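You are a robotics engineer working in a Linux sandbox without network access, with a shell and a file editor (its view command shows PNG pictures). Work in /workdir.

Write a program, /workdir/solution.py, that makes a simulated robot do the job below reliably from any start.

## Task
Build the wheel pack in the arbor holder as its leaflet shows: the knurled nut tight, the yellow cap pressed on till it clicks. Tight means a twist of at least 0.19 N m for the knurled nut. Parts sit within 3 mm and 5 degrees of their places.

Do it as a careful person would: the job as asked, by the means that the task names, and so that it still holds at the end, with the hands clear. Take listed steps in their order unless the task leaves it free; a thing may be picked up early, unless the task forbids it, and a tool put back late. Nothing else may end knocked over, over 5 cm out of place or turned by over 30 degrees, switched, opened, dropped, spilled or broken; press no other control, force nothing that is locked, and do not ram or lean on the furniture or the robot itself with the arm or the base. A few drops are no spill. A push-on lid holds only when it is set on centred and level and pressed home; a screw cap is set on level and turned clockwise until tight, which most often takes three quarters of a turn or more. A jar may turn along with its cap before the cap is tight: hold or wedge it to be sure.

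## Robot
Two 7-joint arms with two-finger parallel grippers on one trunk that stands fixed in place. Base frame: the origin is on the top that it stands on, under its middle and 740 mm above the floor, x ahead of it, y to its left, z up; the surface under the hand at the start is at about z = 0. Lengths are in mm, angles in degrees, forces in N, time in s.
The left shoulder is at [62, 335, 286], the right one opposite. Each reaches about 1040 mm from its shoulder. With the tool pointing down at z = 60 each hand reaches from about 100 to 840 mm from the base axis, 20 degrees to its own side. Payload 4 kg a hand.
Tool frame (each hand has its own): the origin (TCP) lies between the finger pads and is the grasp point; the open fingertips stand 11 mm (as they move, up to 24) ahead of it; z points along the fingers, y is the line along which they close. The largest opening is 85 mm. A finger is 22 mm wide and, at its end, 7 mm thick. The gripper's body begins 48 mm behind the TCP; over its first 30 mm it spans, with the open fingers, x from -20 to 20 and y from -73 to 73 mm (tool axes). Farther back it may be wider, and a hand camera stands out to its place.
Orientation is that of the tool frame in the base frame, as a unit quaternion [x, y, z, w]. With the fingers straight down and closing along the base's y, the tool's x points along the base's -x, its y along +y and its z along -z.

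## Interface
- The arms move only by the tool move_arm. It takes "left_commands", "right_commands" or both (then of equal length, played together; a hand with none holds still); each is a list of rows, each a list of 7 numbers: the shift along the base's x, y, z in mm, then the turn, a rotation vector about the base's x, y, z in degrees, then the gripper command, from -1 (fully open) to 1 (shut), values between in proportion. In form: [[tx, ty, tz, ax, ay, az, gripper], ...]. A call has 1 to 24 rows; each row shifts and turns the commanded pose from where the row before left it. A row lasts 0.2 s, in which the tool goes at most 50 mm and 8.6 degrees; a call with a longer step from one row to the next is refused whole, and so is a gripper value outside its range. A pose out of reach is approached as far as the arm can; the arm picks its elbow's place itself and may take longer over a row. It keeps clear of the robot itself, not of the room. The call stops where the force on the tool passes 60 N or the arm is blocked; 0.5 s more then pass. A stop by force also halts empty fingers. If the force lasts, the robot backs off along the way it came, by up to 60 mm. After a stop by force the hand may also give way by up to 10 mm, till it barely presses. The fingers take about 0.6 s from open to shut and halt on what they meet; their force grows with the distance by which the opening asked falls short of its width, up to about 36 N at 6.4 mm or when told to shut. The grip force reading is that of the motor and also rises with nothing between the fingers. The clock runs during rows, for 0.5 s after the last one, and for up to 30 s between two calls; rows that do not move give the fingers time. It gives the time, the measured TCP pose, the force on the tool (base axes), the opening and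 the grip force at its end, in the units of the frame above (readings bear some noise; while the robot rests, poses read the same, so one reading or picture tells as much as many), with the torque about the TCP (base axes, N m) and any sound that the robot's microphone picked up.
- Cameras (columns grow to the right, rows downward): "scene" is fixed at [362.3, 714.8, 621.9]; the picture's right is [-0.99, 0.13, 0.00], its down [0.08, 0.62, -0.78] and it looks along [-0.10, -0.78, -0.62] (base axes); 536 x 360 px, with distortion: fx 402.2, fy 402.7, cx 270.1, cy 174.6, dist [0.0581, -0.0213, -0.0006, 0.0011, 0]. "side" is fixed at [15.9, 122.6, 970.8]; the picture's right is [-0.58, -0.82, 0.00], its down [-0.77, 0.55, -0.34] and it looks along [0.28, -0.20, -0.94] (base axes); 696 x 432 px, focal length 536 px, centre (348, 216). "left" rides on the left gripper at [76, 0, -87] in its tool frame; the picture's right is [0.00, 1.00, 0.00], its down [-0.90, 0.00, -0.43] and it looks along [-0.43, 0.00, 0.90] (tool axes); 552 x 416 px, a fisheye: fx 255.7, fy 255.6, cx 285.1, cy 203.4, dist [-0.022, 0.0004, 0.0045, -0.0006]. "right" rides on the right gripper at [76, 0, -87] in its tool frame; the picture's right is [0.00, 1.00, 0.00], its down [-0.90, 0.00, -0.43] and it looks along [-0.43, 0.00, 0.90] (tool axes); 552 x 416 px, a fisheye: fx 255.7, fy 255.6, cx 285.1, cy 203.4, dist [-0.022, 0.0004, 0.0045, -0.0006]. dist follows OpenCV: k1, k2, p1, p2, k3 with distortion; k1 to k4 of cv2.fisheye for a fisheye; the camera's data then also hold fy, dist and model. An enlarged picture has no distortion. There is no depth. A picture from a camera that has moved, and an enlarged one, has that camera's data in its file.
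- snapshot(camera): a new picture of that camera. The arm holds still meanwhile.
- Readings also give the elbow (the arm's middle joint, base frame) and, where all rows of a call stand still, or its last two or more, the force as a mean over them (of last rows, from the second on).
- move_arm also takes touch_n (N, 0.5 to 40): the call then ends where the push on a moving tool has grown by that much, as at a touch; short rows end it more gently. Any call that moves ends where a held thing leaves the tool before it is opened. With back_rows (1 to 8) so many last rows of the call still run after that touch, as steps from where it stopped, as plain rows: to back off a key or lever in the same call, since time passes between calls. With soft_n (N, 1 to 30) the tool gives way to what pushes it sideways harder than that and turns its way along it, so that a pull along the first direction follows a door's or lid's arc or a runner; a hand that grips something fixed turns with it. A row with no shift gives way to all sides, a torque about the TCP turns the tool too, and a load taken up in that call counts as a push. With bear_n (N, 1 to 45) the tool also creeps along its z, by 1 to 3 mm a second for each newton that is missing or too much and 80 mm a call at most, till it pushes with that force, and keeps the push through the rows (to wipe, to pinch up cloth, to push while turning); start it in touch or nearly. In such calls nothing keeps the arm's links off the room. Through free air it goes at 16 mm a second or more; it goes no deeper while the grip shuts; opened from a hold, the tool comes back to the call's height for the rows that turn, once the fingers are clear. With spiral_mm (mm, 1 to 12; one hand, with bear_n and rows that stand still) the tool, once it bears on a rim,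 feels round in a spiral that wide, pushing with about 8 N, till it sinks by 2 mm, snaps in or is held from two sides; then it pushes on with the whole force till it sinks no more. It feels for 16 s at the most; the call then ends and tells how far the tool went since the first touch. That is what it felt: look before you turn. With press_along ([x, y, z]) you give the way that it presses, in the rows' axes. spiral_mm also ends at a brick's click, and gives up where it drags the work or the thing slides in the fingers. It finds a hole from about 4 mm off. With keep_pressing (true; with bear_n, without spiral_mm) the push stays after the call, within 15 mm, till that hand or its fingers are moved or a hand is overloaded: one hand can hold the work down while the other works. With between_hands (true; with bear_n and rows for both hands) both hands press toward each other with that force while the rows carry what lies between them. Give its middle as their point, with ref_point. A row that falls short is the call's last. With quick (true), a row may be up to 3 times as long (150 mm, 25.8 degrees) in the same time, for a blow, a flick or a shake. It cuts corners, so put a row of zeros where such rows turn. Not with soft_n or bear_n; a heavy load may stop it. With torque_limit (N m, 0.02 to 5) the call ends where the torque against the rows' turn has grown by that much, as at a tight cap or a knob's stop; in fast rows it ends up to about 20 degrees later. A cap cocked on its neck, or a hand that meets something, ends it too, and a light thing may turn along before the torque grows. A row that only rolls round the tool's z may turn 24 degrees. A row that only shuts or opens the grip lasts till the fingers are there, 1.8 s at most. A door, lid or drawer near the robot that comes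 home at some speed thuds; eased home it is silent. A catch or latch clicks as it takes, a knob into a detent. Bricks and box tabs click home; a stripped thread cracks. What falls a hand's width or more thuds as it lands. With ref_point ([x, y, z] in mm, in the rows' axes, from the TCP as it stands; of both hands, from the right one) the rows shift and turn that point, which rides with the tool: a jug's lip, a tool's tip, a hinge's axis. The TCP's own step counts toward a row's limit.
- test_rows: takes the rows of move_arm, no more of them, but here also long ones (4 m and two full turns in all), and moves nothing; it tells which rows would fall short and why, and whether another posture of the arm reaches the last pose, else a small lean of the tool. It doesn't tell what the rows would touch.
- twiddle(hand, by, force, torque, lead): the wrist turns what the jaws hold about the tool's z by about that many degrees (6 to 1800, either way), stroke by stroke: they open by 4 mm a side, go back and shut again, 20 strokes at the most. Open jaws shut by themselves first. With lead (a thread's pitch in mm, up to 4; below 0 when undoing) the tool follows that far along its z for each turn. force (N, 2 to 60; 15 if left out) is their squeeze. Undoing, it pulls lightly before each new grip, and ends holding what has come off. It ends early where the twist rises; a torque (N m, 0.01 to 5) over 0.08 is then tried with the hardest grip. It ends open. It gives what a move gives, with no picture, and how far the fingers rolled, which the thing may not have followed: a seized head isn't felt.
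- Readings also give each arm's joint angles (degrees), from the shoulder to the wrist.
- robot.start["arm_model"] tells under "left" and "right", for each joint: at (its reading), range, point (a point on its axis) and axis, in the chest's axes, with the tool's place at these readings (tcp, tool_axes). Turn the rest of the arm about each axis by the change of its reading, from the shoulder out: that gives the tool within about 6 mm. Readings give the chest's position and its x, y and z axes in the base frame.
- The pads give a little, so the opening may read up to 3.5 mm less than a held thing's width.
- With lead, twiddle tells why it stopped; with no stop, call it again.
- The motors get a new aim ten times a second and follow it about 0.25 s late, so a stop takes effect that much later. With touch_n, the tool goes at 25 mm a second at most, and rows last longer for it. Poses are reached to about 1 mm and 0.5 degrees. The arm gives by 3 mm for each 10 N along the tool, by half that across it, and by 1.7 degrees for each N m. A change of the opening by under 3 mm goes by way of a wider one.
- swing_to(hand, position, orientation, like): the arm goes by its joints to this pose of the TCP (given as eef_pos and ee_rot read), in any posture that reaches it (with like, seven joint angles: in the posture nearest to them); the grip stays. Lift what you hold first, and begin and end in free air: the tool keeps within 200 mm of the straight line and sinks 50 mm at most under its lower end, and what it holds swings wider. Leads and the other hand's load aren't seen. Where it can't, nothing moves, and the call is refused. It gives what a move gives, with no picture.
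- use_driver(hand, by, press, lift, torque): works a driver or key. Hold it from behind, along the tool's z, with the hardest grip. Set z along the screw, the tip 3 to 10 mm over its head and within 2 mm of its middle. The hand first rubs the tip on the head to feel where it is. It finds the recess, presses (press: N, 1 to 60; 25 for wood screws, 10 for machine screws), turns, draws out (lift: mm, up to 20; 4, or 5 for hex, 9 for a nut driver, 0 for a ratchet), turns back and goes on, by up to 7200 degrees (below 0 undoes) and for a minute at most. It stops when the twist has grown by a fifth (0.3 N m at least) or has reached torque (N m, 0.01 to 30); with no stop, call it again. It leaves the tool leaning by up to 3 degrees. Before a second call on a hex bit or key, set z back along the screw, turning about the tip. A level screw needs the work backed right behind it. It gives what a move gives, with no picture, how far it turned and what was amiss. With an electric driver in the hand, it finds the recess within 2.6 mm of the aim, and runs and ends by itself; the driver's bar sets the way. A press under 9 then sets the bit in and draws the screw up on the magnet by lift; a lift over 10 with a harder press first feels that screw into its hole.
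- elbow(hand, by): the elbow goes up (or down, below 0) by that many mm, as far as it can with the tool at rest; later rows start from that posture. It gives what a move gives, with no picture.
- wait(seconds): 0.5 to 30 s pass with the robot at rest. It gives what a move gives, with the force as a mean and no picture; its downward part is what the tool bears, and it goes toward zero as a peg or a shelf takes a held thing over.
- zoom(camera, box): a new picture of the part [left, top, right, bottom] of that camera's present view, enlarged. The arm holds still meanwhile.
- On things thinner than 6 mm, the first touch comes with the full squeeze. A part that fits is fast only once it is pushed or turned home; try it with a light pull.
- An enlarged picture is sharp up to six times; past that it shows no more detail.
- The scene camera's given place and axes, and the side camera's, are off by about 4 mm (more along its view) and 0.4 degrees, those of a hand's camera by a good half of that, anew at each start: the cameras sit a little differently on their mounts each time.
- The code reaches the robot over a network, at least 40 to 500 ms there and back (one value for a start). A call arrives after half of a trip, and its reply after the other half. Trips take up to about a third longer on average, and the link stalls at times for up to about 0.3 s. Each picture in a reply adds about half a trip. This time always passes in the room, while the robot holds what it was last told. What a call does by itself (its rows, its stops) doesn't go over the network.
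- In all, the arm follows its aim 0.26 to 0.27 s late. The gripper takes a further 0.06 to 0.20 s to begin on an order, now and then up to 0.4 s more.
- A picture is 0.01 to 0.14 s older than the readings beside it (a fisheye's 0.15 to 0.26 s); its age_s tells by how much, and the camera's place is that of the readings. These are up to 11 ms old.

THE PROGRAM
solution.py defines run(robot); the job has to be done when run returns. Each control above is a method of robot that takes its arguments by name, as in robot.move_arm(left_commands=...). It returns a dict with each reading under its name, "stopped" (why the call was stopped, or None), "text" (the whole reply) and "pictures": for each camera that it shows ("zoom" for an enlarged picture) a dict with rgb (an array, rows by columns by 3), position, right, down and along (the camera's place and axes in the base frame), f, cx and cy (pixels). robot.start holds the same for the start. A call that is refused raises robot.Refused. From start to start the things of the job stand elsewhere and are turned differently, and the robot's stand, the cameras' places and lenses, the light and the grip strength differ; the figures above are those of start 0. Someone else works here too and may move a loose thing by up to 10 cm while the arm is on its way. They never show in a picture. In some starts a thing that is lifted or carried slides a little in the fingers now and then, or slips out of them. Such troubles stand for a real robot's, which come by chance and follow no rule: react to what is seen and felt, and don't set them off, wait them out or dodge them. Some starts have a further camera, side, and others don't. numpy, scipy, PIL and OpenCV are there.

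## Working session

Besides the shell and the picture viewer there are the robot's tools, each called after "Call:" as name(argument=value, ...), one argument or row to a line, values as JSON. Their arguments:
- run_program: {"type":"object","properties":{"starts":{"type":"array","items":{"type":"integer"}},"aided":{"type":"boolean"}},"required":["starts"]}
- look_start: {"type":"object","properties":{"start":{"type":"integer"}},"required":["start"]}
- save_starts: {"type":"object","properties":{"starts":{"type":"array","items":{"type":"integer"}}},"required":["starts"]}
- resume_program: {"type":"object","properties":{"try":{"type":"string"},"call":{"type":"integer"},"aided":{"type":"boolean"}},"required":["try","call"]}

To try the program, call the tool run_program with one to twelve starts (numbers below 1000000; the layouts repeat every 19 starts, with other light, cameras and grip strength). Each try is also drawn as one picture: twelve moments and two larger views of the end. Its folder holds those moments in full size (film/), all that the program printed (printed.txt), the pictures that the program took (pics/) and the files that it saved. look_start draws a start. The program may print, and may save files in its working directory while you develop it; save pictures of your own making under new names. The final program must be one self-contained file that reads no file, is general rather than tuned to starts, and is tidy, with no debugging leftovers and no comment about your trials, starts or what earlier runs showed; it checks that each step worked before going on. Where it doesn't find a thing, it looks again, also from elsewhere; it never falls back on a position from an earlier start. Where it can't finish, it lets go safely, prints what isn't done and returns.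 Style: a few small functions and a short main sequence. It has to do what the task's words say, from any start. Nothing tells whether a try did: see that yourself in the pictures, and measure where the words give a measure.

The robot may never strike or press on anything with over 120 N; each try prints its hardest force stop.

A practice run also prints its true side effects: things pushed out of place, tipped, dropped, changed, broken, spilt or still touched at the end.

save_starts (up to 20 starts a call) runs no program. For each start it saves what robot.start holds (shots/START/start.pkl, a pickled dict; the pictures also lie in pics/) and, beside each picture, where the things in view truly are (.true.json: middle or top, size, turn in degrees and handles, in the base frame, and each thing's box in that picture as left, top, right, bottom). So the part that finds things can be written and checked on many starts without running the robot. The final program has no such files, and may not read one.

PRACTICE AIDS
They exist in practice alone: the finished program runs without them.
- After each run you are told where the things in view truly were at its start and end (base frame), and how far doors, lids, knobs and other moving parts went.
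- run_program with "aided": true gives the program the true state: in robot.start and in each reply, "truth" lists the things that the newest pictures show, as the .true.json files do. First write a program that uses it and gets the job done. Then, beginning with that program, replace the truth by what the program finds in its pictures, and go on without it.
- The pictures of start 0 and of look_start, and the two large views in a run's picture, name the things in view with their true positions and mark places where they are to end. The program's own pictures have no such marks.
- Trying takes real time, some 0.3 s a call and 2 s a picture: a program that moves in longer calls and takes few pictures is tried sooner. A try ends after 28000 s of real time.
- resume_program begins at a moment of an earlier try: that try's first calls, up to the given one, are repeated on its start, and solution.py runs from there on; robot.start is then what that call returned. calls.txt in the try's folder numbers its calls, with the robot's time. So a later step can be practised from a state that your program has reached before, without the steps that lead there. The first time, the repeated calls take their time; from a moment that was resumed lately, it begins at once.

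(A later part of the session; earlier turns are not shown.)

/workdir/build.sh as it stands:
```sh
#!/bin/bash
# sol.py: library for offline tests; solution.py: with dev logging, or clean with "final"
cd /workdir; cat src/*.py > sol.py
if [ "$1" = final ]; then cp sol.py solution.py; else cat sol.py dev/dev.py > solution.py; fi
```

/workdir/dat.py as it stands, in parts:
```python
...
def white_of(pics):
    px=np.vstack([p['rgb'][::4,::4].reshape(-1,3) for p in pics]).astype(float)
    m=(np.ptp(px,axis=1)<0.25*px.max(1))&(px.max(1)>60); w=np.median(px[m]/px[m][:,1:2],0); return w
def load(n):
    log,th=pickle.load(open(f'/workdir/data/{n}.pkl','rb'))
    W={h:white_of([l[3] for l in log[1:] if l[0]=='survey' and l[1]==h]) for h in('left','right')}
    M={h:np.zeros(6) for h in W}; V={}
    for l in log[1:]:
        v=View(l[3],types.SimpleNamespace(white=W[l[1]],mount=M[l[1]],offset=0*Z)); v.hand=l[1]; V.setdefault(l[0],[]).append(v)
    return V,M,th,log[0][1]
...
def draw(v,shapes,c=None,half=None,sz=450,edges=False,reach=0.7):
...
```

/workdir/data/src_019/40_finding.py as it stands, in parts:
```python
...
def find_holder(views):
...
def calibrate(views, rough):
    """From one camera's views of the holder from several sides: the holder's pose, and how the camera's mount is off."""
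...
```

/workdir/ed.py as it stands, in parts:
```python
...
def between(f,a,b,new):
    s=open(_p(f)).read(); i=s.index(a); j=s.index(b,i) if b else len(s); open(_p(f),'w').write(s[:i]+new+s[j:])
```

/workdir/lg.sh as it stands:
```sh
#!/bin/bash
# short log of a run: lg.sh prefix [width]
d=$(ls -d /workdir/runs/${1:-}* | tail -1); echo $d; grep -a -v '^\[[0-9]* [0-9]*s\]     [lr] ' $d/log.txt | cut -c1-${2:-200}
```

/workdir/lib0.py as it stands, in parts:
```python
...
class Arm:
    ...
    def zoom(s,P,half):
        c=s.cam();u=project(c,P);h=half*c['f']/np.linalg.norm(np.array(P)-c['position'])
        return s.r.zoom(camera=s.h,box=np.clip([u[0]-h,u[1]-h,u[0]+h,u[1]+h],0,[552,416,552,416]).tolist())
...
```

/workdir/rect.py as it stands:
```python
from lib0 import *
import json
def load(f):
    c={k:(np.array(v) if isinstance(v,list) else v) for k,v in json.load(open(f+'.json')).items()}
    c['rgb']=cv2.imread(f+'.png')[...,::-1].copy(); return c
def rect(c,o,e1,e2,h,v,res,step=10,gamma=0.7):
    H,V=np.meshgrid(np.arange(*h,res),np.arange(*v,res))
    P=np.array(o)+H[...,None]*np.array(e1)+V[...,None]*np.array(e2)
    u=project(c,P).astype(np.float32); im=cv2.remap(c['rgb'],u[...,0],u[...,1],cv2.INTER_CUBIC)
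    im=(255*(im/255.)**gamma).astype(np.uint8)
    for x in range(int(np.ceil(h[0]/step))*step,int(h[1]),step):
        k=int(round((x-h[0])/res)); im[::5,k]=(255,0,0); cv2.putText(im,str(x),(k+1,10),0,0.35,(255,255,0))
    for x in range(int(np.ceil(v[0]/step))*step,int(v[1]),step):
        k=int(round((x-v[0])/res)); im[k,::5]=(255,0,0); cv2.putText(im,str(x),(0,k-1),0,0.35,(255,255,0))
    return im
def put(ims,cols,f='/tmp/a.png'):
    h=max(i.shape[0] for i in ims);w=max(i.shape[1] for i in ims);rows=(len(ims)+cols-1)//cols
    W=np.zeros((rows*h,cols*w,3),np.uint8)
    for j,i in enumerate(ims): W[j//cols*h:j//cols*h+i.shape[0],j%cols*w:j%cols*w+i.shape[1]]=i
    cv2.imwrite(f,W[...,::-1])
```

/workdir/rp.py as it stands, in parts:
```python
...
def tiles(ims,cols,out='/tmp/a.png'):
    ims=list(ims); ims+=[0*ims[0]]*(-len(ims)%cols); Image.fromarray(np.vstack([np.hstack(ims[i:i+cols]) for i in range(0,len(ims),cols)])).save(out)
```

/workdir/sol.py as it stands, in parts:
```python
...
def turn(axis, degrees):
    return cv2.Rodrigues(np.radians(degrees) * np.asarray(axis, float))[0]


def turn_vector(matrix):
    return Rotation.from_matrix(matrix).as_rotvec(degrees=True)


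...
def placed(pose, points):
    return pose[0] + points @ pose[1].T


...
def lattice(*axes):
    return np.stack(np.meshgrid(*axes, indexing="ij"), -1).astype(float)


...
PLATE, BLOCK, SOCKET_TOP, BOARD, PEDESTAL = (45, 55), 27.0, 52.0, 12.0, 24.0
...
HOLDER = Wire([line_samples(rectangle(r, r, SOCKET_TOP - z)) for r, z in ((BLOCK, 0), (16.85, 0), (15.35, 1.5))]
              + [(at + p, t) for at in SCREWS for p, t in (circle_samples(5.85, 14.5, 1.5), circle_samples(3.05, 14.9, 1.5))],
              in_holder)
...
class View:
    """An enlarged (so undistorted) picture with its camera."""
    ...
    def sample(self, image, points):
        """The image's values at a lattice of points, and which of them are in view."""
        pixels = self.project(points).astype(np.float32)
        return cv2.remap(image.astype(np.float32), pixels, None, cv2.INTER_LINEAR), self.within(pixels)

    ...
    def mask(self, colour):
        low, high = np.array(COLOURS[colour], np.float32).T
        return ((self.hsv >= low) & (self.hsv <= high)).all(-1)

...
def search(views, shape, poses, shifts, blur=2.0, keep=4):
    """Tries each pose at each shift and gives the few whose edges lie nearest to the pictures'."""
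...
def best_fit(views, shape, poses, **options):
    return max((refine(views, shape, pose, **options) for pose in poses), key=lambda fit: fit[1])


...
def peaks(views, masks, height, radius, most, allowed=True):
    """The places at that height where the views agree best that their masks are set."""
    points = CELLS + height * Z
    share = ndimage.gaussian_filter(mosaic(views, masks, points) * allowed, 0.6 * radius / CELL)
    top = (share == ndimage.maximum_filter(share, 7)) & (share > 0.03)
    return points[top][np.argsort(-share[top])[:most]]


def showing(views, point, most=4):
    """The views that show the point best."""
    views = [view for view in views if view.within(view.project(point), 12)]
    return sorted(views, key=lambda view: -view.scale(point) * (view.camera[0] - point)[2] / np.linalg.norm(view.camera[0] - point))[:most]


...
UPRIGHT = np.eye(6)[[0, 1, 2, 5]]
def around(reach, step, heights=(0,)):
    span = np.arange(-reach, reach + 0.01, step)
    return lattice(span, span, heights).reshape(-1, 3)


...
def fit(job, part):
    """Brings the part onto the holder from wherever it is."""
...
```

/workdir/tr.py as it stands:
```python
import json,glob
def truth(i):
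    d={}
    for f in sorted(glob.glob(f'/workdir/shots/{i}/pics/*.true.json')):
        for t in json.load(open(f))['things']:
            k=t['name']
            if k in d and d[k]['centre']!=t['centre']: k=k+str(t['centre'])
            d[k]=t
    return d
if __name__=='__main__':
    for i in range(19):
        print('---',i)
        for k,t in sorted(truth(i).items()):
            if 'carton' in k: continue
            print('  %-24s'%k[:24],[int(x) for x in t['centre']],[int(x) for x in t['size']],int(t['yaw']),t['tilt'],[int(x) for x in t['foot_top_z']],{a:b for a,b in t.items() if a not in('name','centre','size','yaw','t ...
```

View /tmp/a.png

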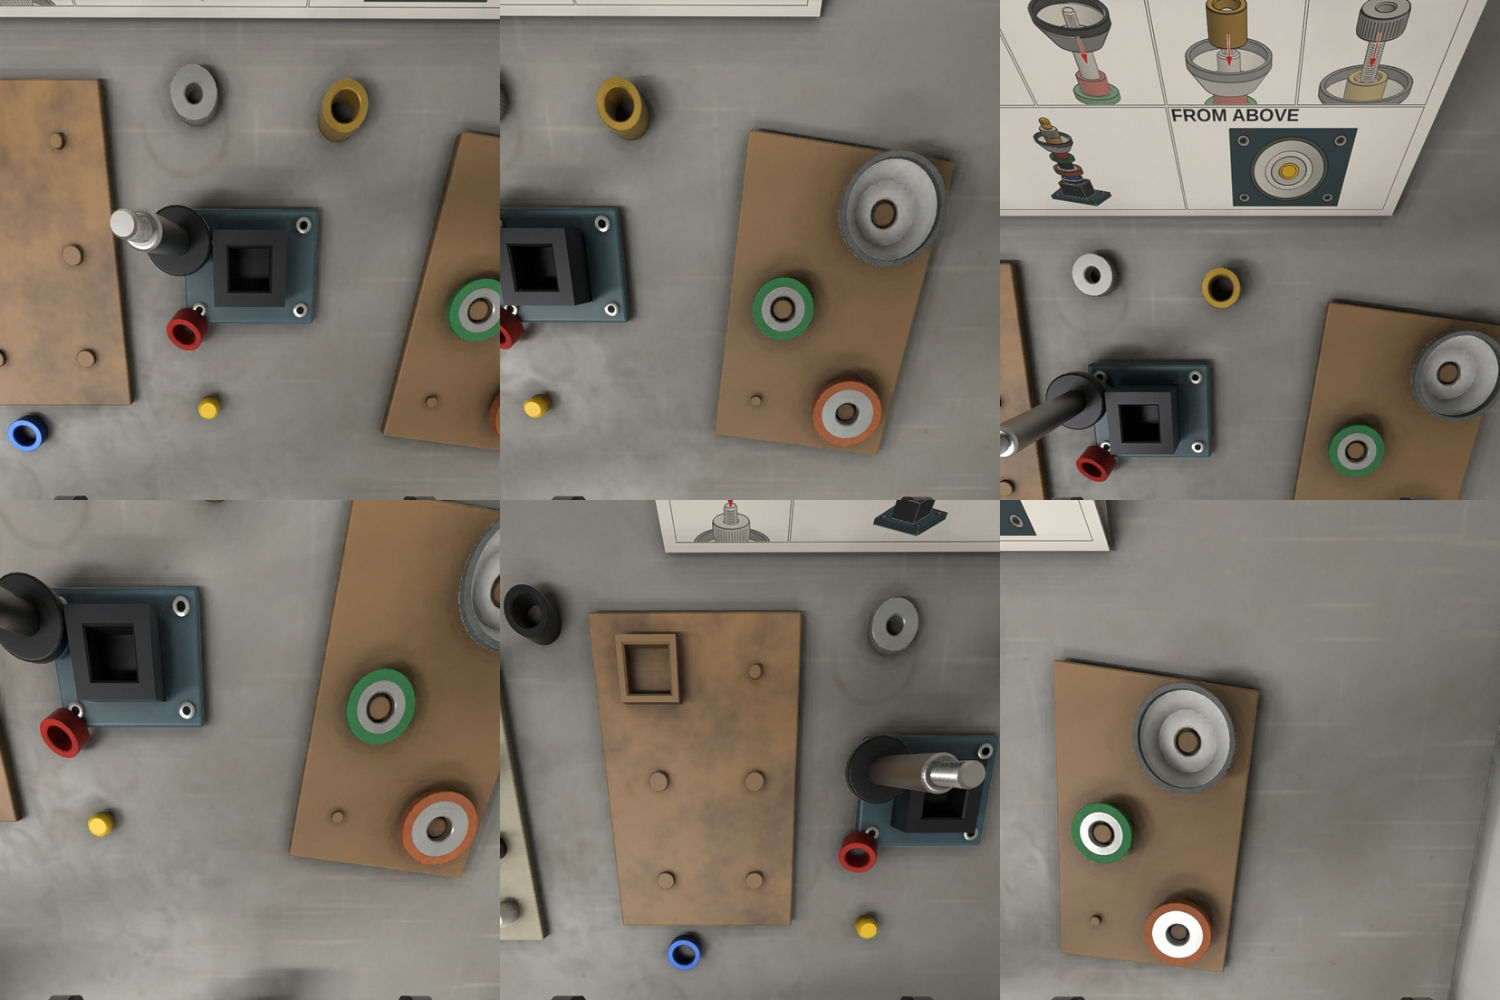

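```bash
cd /workdir && cat dat.py; cat > t36.py <<'E'
from rp import *
from dat import load
from tr import truth
def fits(views):
    out=[]
    for seed in peaks(views, [view.mask("teal") for view in views], BOARD, 75, 3):
        poses = [(seed * [1, 1, 0], turn(Z, yaw)) for yaw in range(-90, 90, 3)]
        for view in showing(views, seed):
            pose,s=best_fit([view], HOLDER, search([view], HOLDER, poses, around(39, 1.5), blur=1), reaches=(2, 1.5, 1, 1), freedom=UPRIGHT)
            pts=placed(pose,lattice(np.arange(-40,41,4),np.r_[np.arange(-50,-30,4),np.arange(34,51,4)],[BOARD])[:,:,0])
            v,seen=view.sample(view.mask('teal'),pts)
            out.append((pose[0],s,(v*seen).sum()/(seen.sum()+1)))
    return out
def show(tag,views,true):
    f=fits(views); ok=[x for x in f if np.linalg.norm((x[0]-true)[:2])<9]; bad=[x for x in f if np.linalg.norm((x[0]-true)[:2])>=9]
    print(tag,'ok',[f'{s:.2f}/{t:.2f}' for _,s,t in ok],'bad',[f'{s:.2f}/{t:.2f}@{np.linalg.norm((p-true)[:2]):.0f}' for p,s,t in sorted(bad,key=lambda x:-x[1])[:3]],flush=True)
d='runs/020_start46'; lens=pickle.load(open(d+'/lens.pkl','rb')); vs=[]
for f in sorted(glob.glob(d+'/pics/*zoom.png')):
    p=json.load(open(f[:-3]+'json')); p['rgb']=np.array(Image.open(f).convert('RGB'))
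    vs.append(View(p,types.SimpleNamespace(white=white_of(lens['left']),mount=np.zeros(6),offset=np.zeros(3))))
for k in (2,4,6): show(f'46 {k}',vs[:k],np.array([365,90,0]))
for n in (19,21,22,23,25,26,27,28,29,30,31,32,33,34,35,36,37):
    V,M,th,st=load(n); S=pickle.load(open(f'data/scene_{n}.pkl','rb'))
    show(n,V['survey'],S['holder'][0])
E
python3 t36.py
```

```text
import types, pickle, numpy as np, cv2
from sol import *
from rect import put
def white_of(pics):
    px=np.vstack([p['rgb'][::4,::4].reshape(-1,3) for p in pics]).astype(float)
    m=(np.ptp(px,axis=1)<0.25*px.max(1))&(px.max(1)>60); w=np.median(px[m]/px[m][:,1:2],0); return w
def load(n):
    log,th=pickle.load(open(f'/workdir/data/{n}.pkl','rb'))
    W={h:white_of([l[3] for l in log[1:] if l[0]=='survey' and l[1]==h]) for h in('left','right')}
    M={h:np.zeros(6) for h in W}; V={}
    for l in log[1:]:
        v=View(l[3],types.SimpleNamespace(white=W[l[1]],mount=M[l[1]],offset=0*Z)); v.hand=l[1]; V.setdefault(l[0],[]).append(v)
    return V,M,th,log[0][1]
HY={0:(320,40),1:(370,-10),2:(370,-10),3:(320,-60),4:(370,-10),5:(370,90),6:(370,-110),7:(370,-10),8:(370,90),9:(370,-10),10:(320,90),11:(370,-10),12:(370,-10),13:(320,-10),14:(320,-10),15:(370,-10),16:(370,90),17:(370,90),18:(370,-10)}
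def draw(v,shapes,c=None,half=None,sz=450,edges=False,reach=0.7):
    im=np.clip(v.rgb,0,255).astype(np.uint8)
    if edges:
        im=im.copy(); e=np.round(v.edges[0]).astype(int).clip(0,551); im[e[:,1],e[:,0]]=(255,255,255)
    if c is None: u=v.size/2-0.5;h=v.size[0]/2
    else: u=v.project(np.array(c,float));h=half*v.scale(np.array(c,float))
    s=sz/(2*h); A=np.array([[s,0,sz/2-s*u[0]],[0,s,sz/2-s*u[1]]]); im=cv2.warpAffine(im,A,(sz,sz),flags=cv2.INTER_CUBIC)
    im=(255*(im/255.)**0.75).astype(np.uint8)
    for sh,pose in shapes:
        p,_,g,w=match(v,sh,pose,reach)
        for q,k in zip(v.project(p),w):
            x,y=A@[*q,1]; cv2.circle(im,(int(round(x*4)),int(round(y*4))),4,(0,255,0) if k>0.3 else (255,0,255),-1,shift=2)
    return im
46 2 ok ['0.29/0.59', '0.34/0.52'] bad []
46 4 ok ['0.26/0.52', '0.29/0.59', '0.33/0.51', '0.32/0.42'] bad ['0.19/0.35@223']
46 6 ok ['0.30/0.55', '0.30/0.61', '0.34/0.51', '0.22/0.27'] bad ['0.18/0.33@224']
19 ok ['0.71/0.83', '0.68/0.78', '0.69/0.64', '0.71/0.65'] bad ['0.18/0.00@279', '0.16/0.09@219', '0.08/0.32@251']
21 ok ['0.76/0.64', '0.75/0.84', '0.75/0.85', '0.75/0.75'] bad ['0.12/0.29@231']
22 ok ['0.80/0.75', '0.77/0.70', '0.70/0.74', '0.76/0.83'] bad ['0.21/0.04@224', '0.16/0.00@229']
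23 ok ['0.75/0.84', '0.78/0.70', '0.76/0.86', '0.74/0.80'] bad ['0.15/0.19@224']
25 ok ['0.82/0.84', '0.71/0.64', '0.73/0.85', '0.73/0.67'] bad ['0.13/0.24@270']
26 ok ['0.74/0.63', '0.69/0.84', '0.72/0.84', '0.72/0.72'] bad ['0.15/0.27@266']
27 ok ['0.28/0.39', '0.29/0.58', '0.25/0.49'] bad ['0.16/0.50@26', '0.13/0.21@250']
28 ok ['0.76/0.65', '0.72/0.82', '0.73/0.76', '0.67/0.67'] bad ['0.07/0.08@257']
29 ok ['0.28/0.56', '0.60/0.53', '0.66/0.30', '0.65/0.56'] bad ['0.18/0.26@234', '0.16/0.00@225', '0.11/0.13@262']
30 ok ['0.78/0.66', '0.70/0.83', '0.71/0.85', '0.75/0.75'] bad ['0.11/0.01@257']
31 ok ['0.75/0.65', '0.75/0.84', '0.73/0.85', '0.74/0.78'] bad ['0.12/0.00@207']
32 ok ['0.40/0.58', '0.73/0.81', '0.72/0.85', '0.57/0.58'] bad ['0.18/0.00@235', '0.12/0.25@262']
33 ok ['0.21/0.49', '0.72/0.69', '0.38/0.85', '0.72/0.56'] bad ['0.17/0.19@229', '0.13/0.18@258']
34 ok ['0.73/0.65', '0.77/0.84', '0.71/0.85', '0.69/0.77'] bad ['0.09/0.17@265']
35 ok ['0.75/0.41', '0.34/0.35', '0.40/0.18', '0.35/0.39'] bad ['0.09/0.18@249']
36 ok ['0.76/0.55', '0.77/0.60', '0.31/0.50'] bad ['0.08/0.25@252', '0.06/0.67@44']
37 ok ['0.72/0.63', '0.75/0.82', '0.76/0.86', '0.72/0.75'] bad ['0.11/0.18@250']
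```

```bash
cd /workdir && cat > t37.py <<'E'
from rp import *
d='runs/020_start46'; lens=pickle.load(open(d+'/lens.pkl','rb')); vs=[]
for f in sorted(glob.glob(d+'/pics/*zoom.png')):
    p=json.load(open(f[:-3]+'json')); p['rgb']=np.array(Image.open(f).convert('RGB'))
    vs.append(View(p,types.SimpleNamespace(white=white_of(lens['left']),mount=np.zeros(6),offset=np.zeros(3))))
print(peaks(vs[:4], [view.mask("teal") for view in vs[:4]], BOARD, 75, 3))
ims=[]
for v in vs[:4]:
    seed=np.array([365,90,0.])
    poses = [(seed * [1, 1, 0], turn(Z, yaw)) for yaw in range(-90, 90, 3)]
    pose,s=best_fit([v], HOLDER, search([v], HOLDER, poses, around(39, 1.5), blur=1), reaches=(2, 1.5, 1, 1), freedom=UPRIGHT)
    print(pose[0],turn_vector(pose[1]),s); ims.append(draw(v,[(HOLDER,pose)],seed+20*Z,80,edges=False,reach=1))
tiles(ims,4)
E
python3 t37.py
```

```text
[[362.  66.  12.]
 [568. -30.  12.]]
[364.3  92.6   1.8] [0.  0.  0.1] 0.6310768647332148
[364.3  92.5   0.6] [ 0.  0. -0.] 0.7283970138115642
[364.4  92.9   0.2] [ 0.  0. -0.] 0.6854990477507509
[364.7  92.3   1.5] [ 0.  0. -0.] 0.7401458611062942
```

View /tmp/a.png

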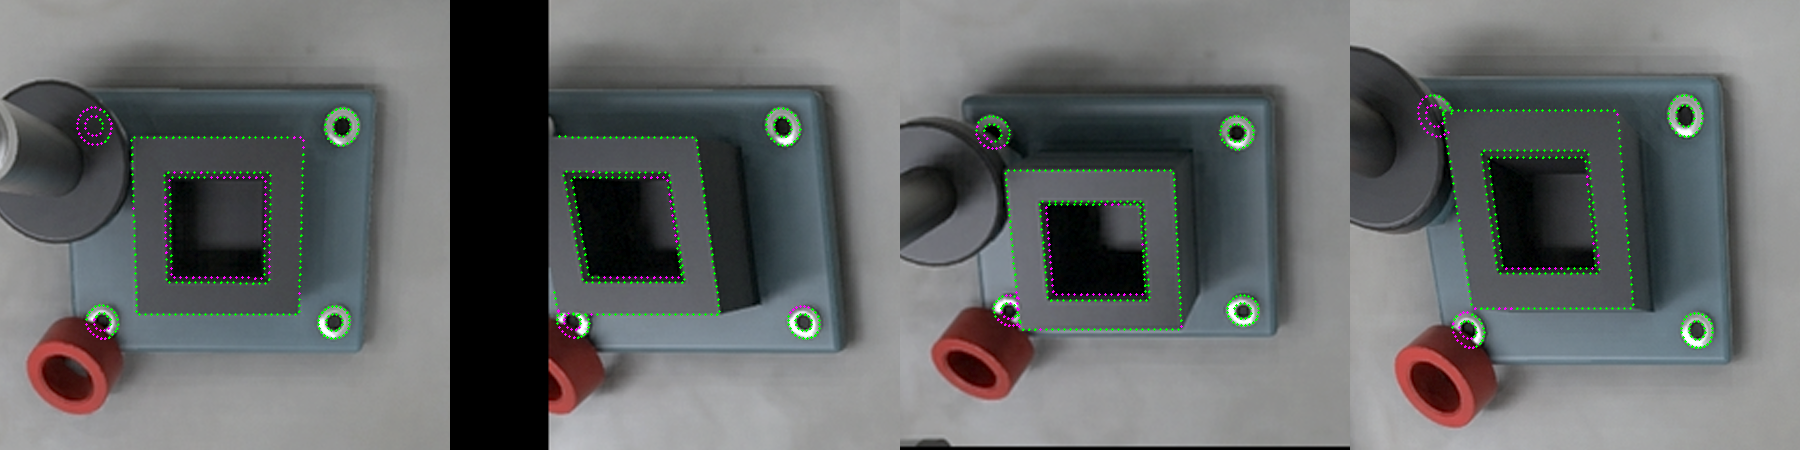

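```bash
cd /workdir && cat ed.py && python3 - <<'E'
from ed import *
between('src/40_finding.py','def find_holder(views):','def calibrate(','''def find_holder(views):
    def fitted(view, point, reach):
        poses = [(point * [1, 1, 0], turn(Z, yaw)) for yaw in range(-90, 90, 3)]
        return best_fit([view], HOLDER, search([view], HOLDER, poses, around(reach, 1.5), blur=1), reaches=(2, 1.5, 1, 1), freedom=UPRIGHT)

    seeds = peaks(views, [view.mask("teal") for view in views], BOARD, 75, 3)
    fits = [fitted(view, fitted(view, seed, 39)[0][0], 21) for seed in seeds for view in showing(views, seed)]
    (centre, axes), score = max(fits, key=lambda fit: fit[1], default=((0 * Z, np.eye(3)), 0))
    return (centre * [1, 1, 0], axes), score


''')
E
sed -n 1,25p src/40_finding.py; ./build.sh; cat > t36.py <<'E'
from rp import *
from dat import load
d='runs/020_start46'; lens=pickle.load(open(d+'/lens.pkl','rb')); vs=[]
for f in sorted(glob.glob(d+'/pics/*zoom.png')):
    p=json.load(open(f[:-3]+'json')); p['rgb']=np.array(Image.open(f).convert('RGB'))
    vs.append(View(p,types.SimpleNamespace(white=white_of(lens['left']),mount=np.zeros(6),offset=np.zeros(3))))
for k in range(0,12,2): p,s=find_holder(vs[k:k+2]); print(46,k,p[0],f'{s:.2f}')
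for n in (19,21,22,23,25,26,27,28,29,30,31,32,33,34,35,36,37):
    V,M,th,st=load(n); S=pickle.load(open(f'data/scene_{n}.pkl','rb')); H=S['holder'][0]
    o=[]
    for v in showing(V['survey'],H,6):
        p,s=find_holder([v]); o.append(f'{s:.2f}@{np.linalg.norm(p[0]-H):.0f}')
    print(n,o)
E
python3 t36.py
```

```text
def _p(f): return f if '/' in f else '/workdir/src/'+f
def sub(f,a,b,n=1):
    s=open(_p(f)).read(); assert s.count(a)>=1,(f,a); open(_p(f),'w').write(s.replace(a,b) if n==0 else s.replace(a,b,n))
def between(f,a,b,new):
    s=open(_p(f)).read(); i=s.index(a); j=s.index(b,i) if b else len(s); open(_p(f),'w').write(s[:i]+new+s[j:])
# ---------------------------------------------------------------- finding things

UPRIGHT = np.eye(6)[[0, 1, 2, 5]]


def around(reach, step, heights=(0,)):
    span = np.arange(-reach, reach + 0.01, step)
    return lattice(span, span, heights).reshape(-1, 3)


def find_holder(views):
    def fitted(view, point, reach):
        poses = [(point * [1, 1, 0], turn(Z, yaw)) for yaw in range(-90, 90, 3)]
        return best_fit([view], HOLDER, search([view], HOLDER, poses, around(reach, 1.5), blur=1), reaches=(2, 1.5, 1, 1), freedom=UPRIGHT)

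    seeds = peaks(views, [view.mask("teal") for view in views], BOARD, 75, 3)
    fits = [fitted(view, fitted(view, seed, 39)[0][0], 21) for seed in seeds for view in showing(views, seed)]
    (centre, axes), score = max(fits, key=lambda fit: fit[1], default=((0 * Z, np.eye(3)), 0))
    return (centre * [1, 1, 0], axes), score


def calibrate(views, rough):
    """From one camera's views of the holder from several sides: the holder's pose, and how the camera's mount is off."""
    marks = lattice((-30, 30), (-30, 30), (BOARD, SOCKET_TOP)).reshape(-1, 3)
    poses = [(rough[0] + z * Z, rough[1] @ turn(Z, yaw)) for z in range(-9, 10, 3) for yaw in (-1.5, 0, 1.5)]
46 0 [364.3  92.5   0. ] 0.73
46 2 [364.7  92.3   0. ] 0.74
46 4 [364.4  92.5   0. ] 0.54
46 6 [364.4  92.9   0. ] 0.72
46 8 [364.5  92.2   0. ] 0.71
46 10 [364.5  92.6   0. ] 0.53
19 ['0.71@3', '0.68@4', '0.69@4', '0.71@3', '0.70@4']
21 ['0.76@1', '0.75@1', '0.17@45', '0.75@1', '0.71@1']
22 ['0.80@3', '0.77@1', '0.70@3', '0.76@2', '0.81@1']
23 ['0.78@3', '0.75@4', '0.76@4', '0.74@3', '0.69@4']
25 ['0.82@1', '0.73@1', '0.71@0', '0.73@1', '0.74@1']
26 ['0.74@2', '0.70@1', '0.72@2', '0.72@3', '0.66@1']
27 ['0.67@2', '0.76@2', '0.72@1', '0.70@2', '0.31@2']
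28 ['0.76@2', '0.72@2', '0.68@2', '0.73@3', '0.67@2']
29 ['0.64@1', '0.65@1', '0.70@2', '0.65@1', '0.67@2']
30 ['0.78@2', '0.70@2', '0.35@12', '0.75@1', '0.63@3']
31 ['0.75@2', '0.75@1', '0.19@46', '0.74@2', '0.70@1']
32 ['0.69@1', '0.73@2', '0.72@3', '0.68@1', '0.70@2']
33 ['0.77@3', '0.72@4', '0.77@4', '0.72@3', '0.73@4']
34 ['0.74@1', '0.77@1', '0.71@0', '0.69@2', '0.72@1']
35 ['0.75@1', '0.75@0', '0.75@3', '0.71@0', '0.64@1']
36 ['0.76@4', '0.78@3', '0.75@3', '0.71@5', '0.75@5']
37 ['0.72@1', '0.75@2', '0.29@19', '0.72@1', '0.68@1']
```

```bash
cd /workdir && ./lg.sh 020_start42 170 | sed -n '14,200p' | grep -av '^\[[0-9]* [0-9]*s\] find' | cut -c1-175
```

```text
[87 166s] ===== fit arbor real 238s mem 529
[87 166s] plan arbor left cost 0.8 lean -0 tcp [  0.   -0.  107.4] open 31.8 z [  -0.   -0. -100.] x [-82. -57.   0.] 2.7s
[95 216s] inspect arbor 0.58 0.58 [530.4 249.2  92.1] tilt 0.1 yaw 78.0 TRUE [531.0, 249.0, 92.0] 0 78.0
[95 216s] plan arbor left cost 0.8 lean -0 tcp [  0.   -0.  107.4] open 31.8 z [  -0.    0. -100.] x [-79. -62.   0.] 1.8s
[108 251s] gripped hover score 0.69 shift [0.2 0.1 0. ]
[112 258s] measure_hold FAILED the arbor slipped out
[112 258s] pick FAILED the arbor slipped out
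[112 258s] fit FAILED the arbor slipped out
[112 258s] ===== fit arbor real 325s mem 529
[112 258s] relocate arbor [531.  250.  294.2]
[139 296s] plan arbor left cost 0.8 lean -0 tcp [  0.   -0.  115.4] open 31.8 z [   0.   -0. -100.] x [-76.  65.  -0.] 1.9s
[147 333s] inspect arbor 0.59 0.59 [531.5 248.3  92.2] tilt 0.1 yaw 70.7 TRUE [532.0, 249.0, 92.0] 0 71.0
[147 333s] plan arbor left cost 0.9 lean -0 tcp [  0.   -0.  107.4] open 31.8 z [  -0.   -0. -100.] x [-77.  63.   0.] 2.0s
[159 368s] gripped hover score 0.71 shift [0.7 0.1 0. ]
[163 373s] hold [ -0.5   0.  107.7] axis [   0.5    0.  -100. ] score 0.63 change 0.6 [532.  248.7 242. ] tilt 0.3 yaw 70.6 TRUE [532.0, 249.0, 242.0] 0 71.0
[167 382s] hold [ -0.1   0.  107.9] axis [  -0.    0. -100.] score 0.65 change 0.3 [364.3  -9.3 154.4] tilt 0.4 yaw 0.2 TRUE [365.0, -9.0, 154.0] 0 1.0
[167 382s] over; low [364.4 -10.4 165.9]
[171 389s] slid, short 0.4
[181 410s] seat True 0.66 0.66 [-0.  -0.   0.2] [364.3 -10.5 114.2] tilt 0.0 yaw 0.0 TRUE [365.0, -10.0, 114.0] 0 0.0
[181 410s] ===== fit blue spacer real 493s mem 529
[181 410s] plan blue spacer left cost 5.3 lean -0 tcp [ 0.   0.  19.1] open 44 z [  -3.   -0. -100.] x [ 99. -15.  -3.] 3.8s
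[188 425s] inspect blue spacer 0.66 0.66 [426.2 -56.6   7.9] tilt 0.3 yaw 88.6 TRUE [427.0, -56.0, 8.0] 0 13.0
[188 425s] plan blue spacer left cost 4.7 lean -0 tcp [ 0.   0.  19.1] open 44 z [  -0.   -1. -100.] x [100.  -2.  -0.] 3.4s
[198 457s] gripped hover score 0.86 shift [0.2 0.5 0. ]
[202 464s] hold [ 0.3  0.  20.4] axis [  -0.    0. -100.] score 0.71 change 1.0 [426.8 -56.3 246.5] tilt 0.3 yaw 88.3 TRUE [427.0, -56.0, 247.0] 0 13.0
[206 470s] hold [-0.3  0.  16.3] axis [  -0.7    0.  -100. ] score 0.71 change 4.2 [364.3 -10.4 228.1] tilt 0.2 yaw 15.1 TRUE [365.0, -10.0, 229.0] 0 30.0
[209 473s] hold [-0.3  0.  16.3] axis [  -0.7    0.  -100. ] score 0.71 change 0.0 [364.1 -10.4 224.2] tilt 0.1 yaw 15.1 TRUE [365.0, -10.0, 225.0] 0 30.0
[209 473s] over; low [364.7 -10.4 163.8]
[214 482s] slid, short 29.3
[215 486s] slid, short -6.3
[225 510s] seat True 0.62 0.62 [-0.1 -0.5 -0.1] [364.2 -11.   71.4] tilt 0.0 yaw 0.0 TRUE [365.0, -10.0, 72.0] 0 30.0
[225 510s] ===== fit wide wheel real 600s mem 529
[225 510s] plan wide wheel left cost 2.3 lean 40 tcp [-6.5 -0.  10.7] open 72 z [-58. -30. -76.] x [-68. -34.  65.] 2.3s
[233 534s] inspect wide wheel 0.80 0.80 [ 303.  -213.4   29.8] tilt 0.5 yaw 67.8 TRUE [303.0, -213.0, 30.0] 0 0.0
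[233 534s] plan wide wheel left cost 2.2 lean 40 tcp [-6.5 -0.  10.7] open 72 z [-57. -29. -77.] x [-67. -36.  64.] 2.2s
[244 570s] gripped hover score 0.79 shift [0.3 0.5 0. ]
[248 576s] hold [-2.2  0.  12.6] axis [ 64.3   0.  -76.6] score 0.72 change 0.4 [ 303.2 -212.6  249.6] tilt 0.7 yaw 27.4 TRUE [303.0, -213.0, 250.0] 0 0.0
[252 583s] hold [-2.2  0.  12.6] axis [ 64.3   0.  -76.6] score 0.69 change 0.1 [363.7 -11.2 220.7] tilt 0.2 yaw 45.2 TRUE [363.0, -11.0, 221.0] 1 18.0
[252 583s] over; low [368.8  -6.  104.1]
[262 600s] slid, short 0.1
[272 624s] seat True 0.68 0.68 [-0.3 -0.3 -0. ] [364.1 -10.8  85. ] tilt 0.0 yaw 0.0 TRUE [365.0, -10.0, 85.0] 0 18.0
[272 624s] ===== fit black spacer real 701s mem 529
[272 624s] plan black spacer left cost 1.6 lean -0 tcp [ 0.   0.  23.6] open 44 z [   1.   -0. -100.] x [ 60. -80.   1.] 1.9s
[279 638s] inspect black spacer 0.77 0.77 [495.6 -26.4  11.8] tilt 0.2 yaw 17.0 TRUE [496.0, -26.0, 12.0] 0 29.0
[279 638s] plan black spacer left cost 1.5 lean -0 tcp [ 0.   0.  23.6] open 44 z [  -0.    0. -100.] x [ 45. -89.  -0.] 1.9s
[291 671s] gripped hover score 0.77 shift [-0.2  1.1  0. ]
[295 678s] hold [ 0.3 -0.  23. ] axis [  -0.   -0. -100.] score 0.67 change 0.1 [495.2 -24.5 251.6] tilt 0.2 yaw 27.2 TRUE [496.0, -25.0, 252.0] 0 29.0
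[299 685s] hold [ 0.3  0.  23. ] axis [   0.    0. -100.] score 0.68 change 0.0 [364.8  -9.6 227.6] tilt 0.5 yaw 75.0 TRUE [365.0, -10.0, 228.0] 1 77.0
[299 685s] over; low [364.4 -10.2 162. ]
[306 697s] slid, short 0.7
[316 722s] seat True 0.58 0.58 [-0.3  0.1  0.4] [364.  -10.4 103.4] tilt 0.0 yaw 0.0 TRUE [365.0, -10.0, 103.0] 0 79.0
[316 722s] ===== fit narrow wheel real 776s mem 529
[316 722s] plan narrow wheel left cost 1.2 lean -0 tcp [ 0.   0.  16.2] open 62 z [   0.    1. -100.] x [44. 90.  1.] 0.6s
[323 733s] inspect narrow wheel 0.77 0.77 [ 383.5 -144.1   28.1] tilt 0.1 yaw 89.2 TRUE [384.0, -144.0, 28.0] 0 0.0
[323 733s] plan narrow wheel left cost 1.2 lean -0 tcp [ 0.   0.  16.2] open 62 z [  -0.    0. -100.] x [ 16. -99.  -0.] 0.6s
[332 759s] gripped hover score 0.86 shift [0.1 0.7 0. ]
[336 766s] hold [-0.9  0.  17. ] axis [   0.    0. -100.] score 0.60 change 0.5 [ 383.4 -143.1  243.9] tilt 0.1 yaw 9.1 TRUE [384.0, -143.0, 244.0] 1 89.0
[340 772s] hold [-0.9  0.  17. ] axis [   0.    0. -100.] score 0.66 change 0.0 [364.3 -10.5 219.8] tilt 0.4 yaw 45.0 TRUE [364.0, -11.0, 220.0] 1 35.0
[340 772s] over; low [365.  -11.1 164. ]
[344 780s] slid, short -0.5
[354 805s] seat True 0.61 0.61 [-0.1 -0.1  0.5] [364.2 -10.6 119.5] tilt 0.0 yaw 0.0 TRUE [365.0, -10.0, 119.0] 0 31.0
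[354 805s] ===== fit red spacer real 839s mem 529
[354 805s] plan red spacer right cost 2.4 lean 15 tcp [-3.8 -0.  20.1] open 44 z [ -1.  26. -96.] x [-4. 96. 26.] 1.5s
[364 841s] inspect red spacer 0.77 0.77 [369.9 298.2   9. ] tilt 0.5 yaw 3.4 TRUE [371.0, 299.0, 9.0] 0 35.0
[364 841s] plan red spacer right cost 1.9 lean 15 tcp [-3.8 -0.  20.1] open 44 z [ -2.  26. -97.] x [-6. 96. 26.] 1.1s
[374 870s] gripped hover score 0.83 shift [ 0.6 -0.1  0. ]
[378 877s] hold [-1.3  0.  21. ] axis [ 25.9  -0.  -96.6] score 0.76 change 0.3 [371.  298.1 248.6] tilt 0.2 yaw 3.0 TRUE [371.0, 298.0, 249.0] 0 35.0
[382 885s] hold [-1.5  0.  20.8] axis [ 25.9  -0.  -96.6] score 0.75 change 0.3 [363.7  -9.9 224.5] tilt 0.2 yaw 45.2 TRUE [364.0, -10.0, 224.0] 0 83.0
[382 885s] over; low [361.5 -13.  162.5]
[387 894s] slid, short 0.2
[396 912s] seat True 0.63 0.63 [ 0.  -0.2  0.7] [364.3 -10.5 132.7] tilt 0.0 yaw 0.1 TRUE [365.0, -10.0, 132.0] 0 86.0
[396 912s] ===== fit cup wheel real 920s mem 529
[396 912s] plan cup wheel right cost 0.4 lean -0 tcp [ 0.   0.  19.8] open 85.0 z [   1.    0. -100.] x [100.   4.   1.] 0.5s
[404 935s] inspect cup wheel 0.82 0.82 [ 463.  -209.6   37.6] tilt 0.2 yaw 19.5 TRUE [464.0, -209.0, 38.0] 0 0.0
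[404 935s] plan cup wheel right cost 0.4 lean -0 tcp [ 0.   0.  19.8] open 85.0 z [  -0.   -0. -100.] x [-65. -76.   0.] 0.5s
[413 959s] gripped hover score 0.80 shift [-0.   0.7  0. ]
[417 966s] measure_hold FAILED the cup wheel slipped out
[417 966s] pick FAILED the cup wheel slipped out
[417 966s] fit FAILED the cup wheel slipped out
[418 967s] ===== fit cup wheel real 961s mem 529
[418 967s] relocate cup wheel [ 463.  -208.6  218.5]
[445 1008s] plan cup wheel right cost 0.4 lean -0 tcp [ 0.   0.  13.8] open 85.0 z [  -1.   -0. -100.] x [-98.  19.   1.] 0.4s
[453 1040s] inspect cup wheel 0.78 0.78 [ 505.4 -177.7   25.8] tilt 0.3 yaw 0.2 TRUE [506.0, -177.0, 26.0] 0 26.0
[453 1040s] plan cup wheel right cost 0.5 lean -0 tcp [ 0.   0.  13.8] open 85.0 z [  -0.   -0. -100.] x [-99.  17.   0.] 0.5s
[464 1068s] gripped hover score 0.83 shift [0.7 0.7 0. ]
[468 1075s] hold [ 0.5  0.  13.3] axis [  -0.   -0. -100.] score 0.65 change 0.4 [ 505.8 -177.1  253.8] tilt 0.3 yaw 80.2 TRUE [506.0, -177.0, 254.0] 0 26.0
[472 1081s] hold [ 0.5  0.  13.3] axis [  -0.   -0. -100.] score 0.65 change 0.3 [364.6 -10.4 230.7] tilt 0.1 yaw 0.2 TRUE [365.0, -10.0, 231.0] 0 36.0
[472 1081s] over; low [364.8 -10.2 168.3]
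[477 1090s] slid, short 0.5
[487 1111s] seat True 0.68 0.68 [-0.6 -0.1 -0. ] [363.7 -10.4 155. ] tilt 0.0 yaw 0.1 TRUE [364.0, -10.0, 155.0] 0 35.0
[487 1111s] ===== fit brass bush real 1110s mem 529
[487 1111s] plan brass bush right cost 0.3 lean -0 tcp [ 0.   0.  25.6] open 44 z [  -1.   -1. -100.] x [ 47. -88.   0.] 0.6s
[495 1134s] inspect brass bush 0.76 0.76 [198.1 239.   14.2] tilt 0.2 yaw 3.0 TRUE [199.0, 240.0, 14.0] 0 79.0
[495 1134s] plan brass bush right cost 0.3 lean -0 tcp [ 0.   0.  25.6] open 44 z [  -0.   -0. -100.] x [ 39. -92.   0.] 0.7s
[507 1174s] gripped hover score 0.82 shift [0.3 0.3 0. ]
[511 1182s] hold [ 0.2  0.  26.3] axis [  -0.   -0. -100.] score 0.68 change 0.4 [198.5 239.2 254. ] tilt 0.3 yaw 23.3 TRUE [199.0, 239.0, 254.0] 0 79.0
[512 1185s] bring_over FAILED the right arm was stopped on its way
[512 1185s] insert FAILED the right arm was stopped on its way
[512 1185s] fit FAILED the right arm was stopped on its way
[512 1185s] ===== fit brass bush real 1163s mem 529
[512 1185s] relocate brass bush [361.9   3.5 280.9]
[520 1203s] seat False 0.11 0.00 [ 0.   0.  -2.2] [364.3 -10.2 158.8] tilt 0.0 yaw 0.1 TRUE [290.0, 158.0, 26.0] 0 43.0
[527 1218s] on pack False None 14s
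[554 1253s] plan brass bush right cost 0.1 lean -0 tcp [ 0.   0.  19.6] open 44 z [  -1.    0. -100.] x [-97.  25.   1.] 0.7s
[562 1274s] inspect brass bush 0.66 0.65 [289.9 158.   26. ] tilt 0.2 yaw 0.2 TRUE [290.0, 158.0, 26.0] 0 43.0
[562 1274s] plan brass bush right cost 0.0 lean -0 tcp [ 0.   0.  19.6] open 44 z [  -0.    0. -100.] x [-94.  34.   0.] 0.6s
[571 1297s] gripped hover score 0.83 shift [0.7 0.3 0. ]
[575 1304s] hold [ 0.1  0.  19.5] axis [  -0.   -0. -100.] score 0.79 change 0.3 [290.5 158.5 253.6] tilt 0.5 yaw 70.1 TRUE [290.0, 159.0, 254.0] 1 43.0
[579 1309s] hold [ 0.1  0.  19.5] axis [  -0.   -0. -100.] score 0.75 change 0.3 [364.4 -10.  230.1] tilt 0.3 yaw 75.1 TRUE [364.0, -10.0, 230.0] 1 48.0
[579 1309s] over; low [364.4 -10.2 196.5]
[582 1316s] slid, short 0.2
[592 1338s] seat True 0.76 0.76 [-0.4 -0.5  0.2] [363.8 -10.7 161.2] tilt 0.0 yaw 0.1 TRUE [364.0, -10.0, 161.0] 0 50.0
[592 1338s] ===== fit knurled nut real 1303s mem 529
[592 1338s] plan knurled nut right cost 0.3 lean -0 tcp [ 0.   0.  19.4] open 46 z [  -1.    2. -100.] x [ -9. 100.   2.] 0.5s
[599 1352s] inspect knurled nut 0.65 0.65 [223.2  79.6   8.3] tilt 0.8 yaw 4.5 TRUE [224.0, 80.0, 8.0] 0 88.0
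[599 1352s] plan knurled nut right cost 0.3 lean -0 tcp [ 0.   0.  19.4] open 46 z [  -1.    0. -100.] x [ -8. 100.   0.] 0.5s
[608 1375s] gripped hover score 0.70 shift [0.9 0.1 0. ]
[612 1382s] hold [-0.2  0.  19.5] axis [  -0.   -0. -100.] score 0.66 change 0.4 [224.7  79.9 248.6] tilt 0.8 yaw 4.5 TRUE [225.0, 80.0, 248.0] 0 88.0
[616 1388s] hold [-0.1  0.  19.5] axis [  -0.   -0. -100.] score 0.62 change 0.2 [363.6  -9.4 224.2] tilt 0.5 yaw 0.2 TRUE [364.0, -9.0, 224.0] 1 84.0
[616 1388s] over; low [364.3 -10.1 213.5]
[621 1396s] slid, short 7.4
[630 1412s] seat True 0.73 0.73 [ 0.  -0.2  0.7] [364.3 -10.4 194.7] tilt 0.0 yaw 0.1 TRUE [365.0, -10.0, 194.0] 0 84.0
[630 1412s] ===== tighten knurled nut real 1377s mem 529
[649 1632s] seat True 0.67 0.67 [0.4 0.1 0.4] [364.7 -10.1 184.4] tilt 0.0 yaw 0.1 TRUE [365.0, -10.0, 184.0] 0 82.0
[649 1632s] ===== fit yellow cap real 1674s mem 529
[649 1632s] plan yellow cap left cost 1.8 lean -0 tcp [ 0.   0.  21.5] open 31.0 z [   2.   -3. -100.] x [ 86. -50.   4.] 0.8s
[658 1659s] inspect yellow cap 0.76 0.76 [ 211.4 -224.5    8.2] tilt 1.4 yaw 89.1 TRUE [212.0, -224.0, 9.0] 0 22.0
[658 1659s] plan yellow cap left cost 1.2 lean -0 tcp [ 0.   0.  21.5] open 31.0 z [   0.    2. -100.] x [36. 93.  2.] 0.5s
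[669 1698s] gripped hover score 0.74 shift [ 0.2 -0.5  0. ]
[673 1705s] hold [ 1.1 -0.  22.5] axis [  -0.    0. -100.] score 0.69 change 0.6 [ 211.7 -224.8  247.5] tilt 1.5 yaw 69.2 TRUE [212.0, -224.0, 249.0] 0 22.0
[677 1711s] hold [-0.5  0.  21.5] axis [ 47.3   0.  -88.1] score 0.28 change 10.4 [364.2 -12.6 225.7] tilt 28.0 yaw 89.9 TRUE [364.0, -8.0, 273.0] 3 46.0
[682 1718s] measure_hold FAILED the yellow cap does not show clearly in the fingers
[682 1718s] bring_over FAILED the yellow cap does not show clearly in the fingers
[682 1718s] insert FAILED the yellow cap does not show clearly in the fingers
[682 1718s] fit FAILED the yellow cap does not show clearly in the fingers
[683 1720s] set_down yellow cap
[690 1742s] ===== fit yellow cap real 1789s mem 529
[690 1742s] plan yellow cap left cost 1.5 lean 30 tcp [-7.7 -0.  19.4] open 31.0 z [ -4.  11. -99.] x [36. 93.  9.] 0.4s
[697 1753s] inspect yellow cap 0.71 0.03 [483.7  23.9   9.3] tilt 90.6 yaw 80.7 TRUE [484.0, 24.0, 9.0] 90 76.0
[697 1753s] plan yellow cap left cost 4.1 lean -90 tcp [18.5  0.   6. ] open 31.0 z [   1.   -0. -100.] x [ 97. -23.   1.] 0.8s
[707 1782s] gripped hover score 0.80 shift [-0.3  0.3  0. ]
[711 1788s] hold [ 5.4 -0.  19.3] axis [-100.   -0.    0.] score 0.69 change 0.4 [484.1  25.1 249.7] tilt 90.3 yaw 83.3 TRUE [484.0, 25.0, 250.0] 90 75.0
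[717 1804s] hold [ 5.4 -0.  19.3] axis [-100.   -0.    0.] score 0.66 change 0.0 [364.  -10.6 225.4] tilt 0.2 yaw 75.2 TRUE [364.0, -10.0, 225.0] 0 86.0
[717 1804s] over; low [369.3   8.1 210.4]
[722 1812s] slid, short 6.6
[731 1831s] seat True 0.85 0.85 [ 0.3  0.4 -0.5] [364.6 -10.2 204.5] tilt 0.0 yaw 0.0 TRUE [365.0, -10.0, 204.0] 0 86.0
[731 1831s] ===== press yellow cap real 1908s mem 529
[745 1861s] seat True 0.85 0.85 [0.3 0.4 0.3] [364.6 -10.1 204.3] tilt 0.0 yaw 0.0 TRUE [365.0, -10.0, 204.0] 0 86.0
[746 1865s] {'swing_to': [181, 540.3999999999999], 'wait': [150, 154.80000000000004], 'zoom': [150, 230.20000000000002], 'move_arm': [262, 594.8000000000002], 'twiddle': 
```

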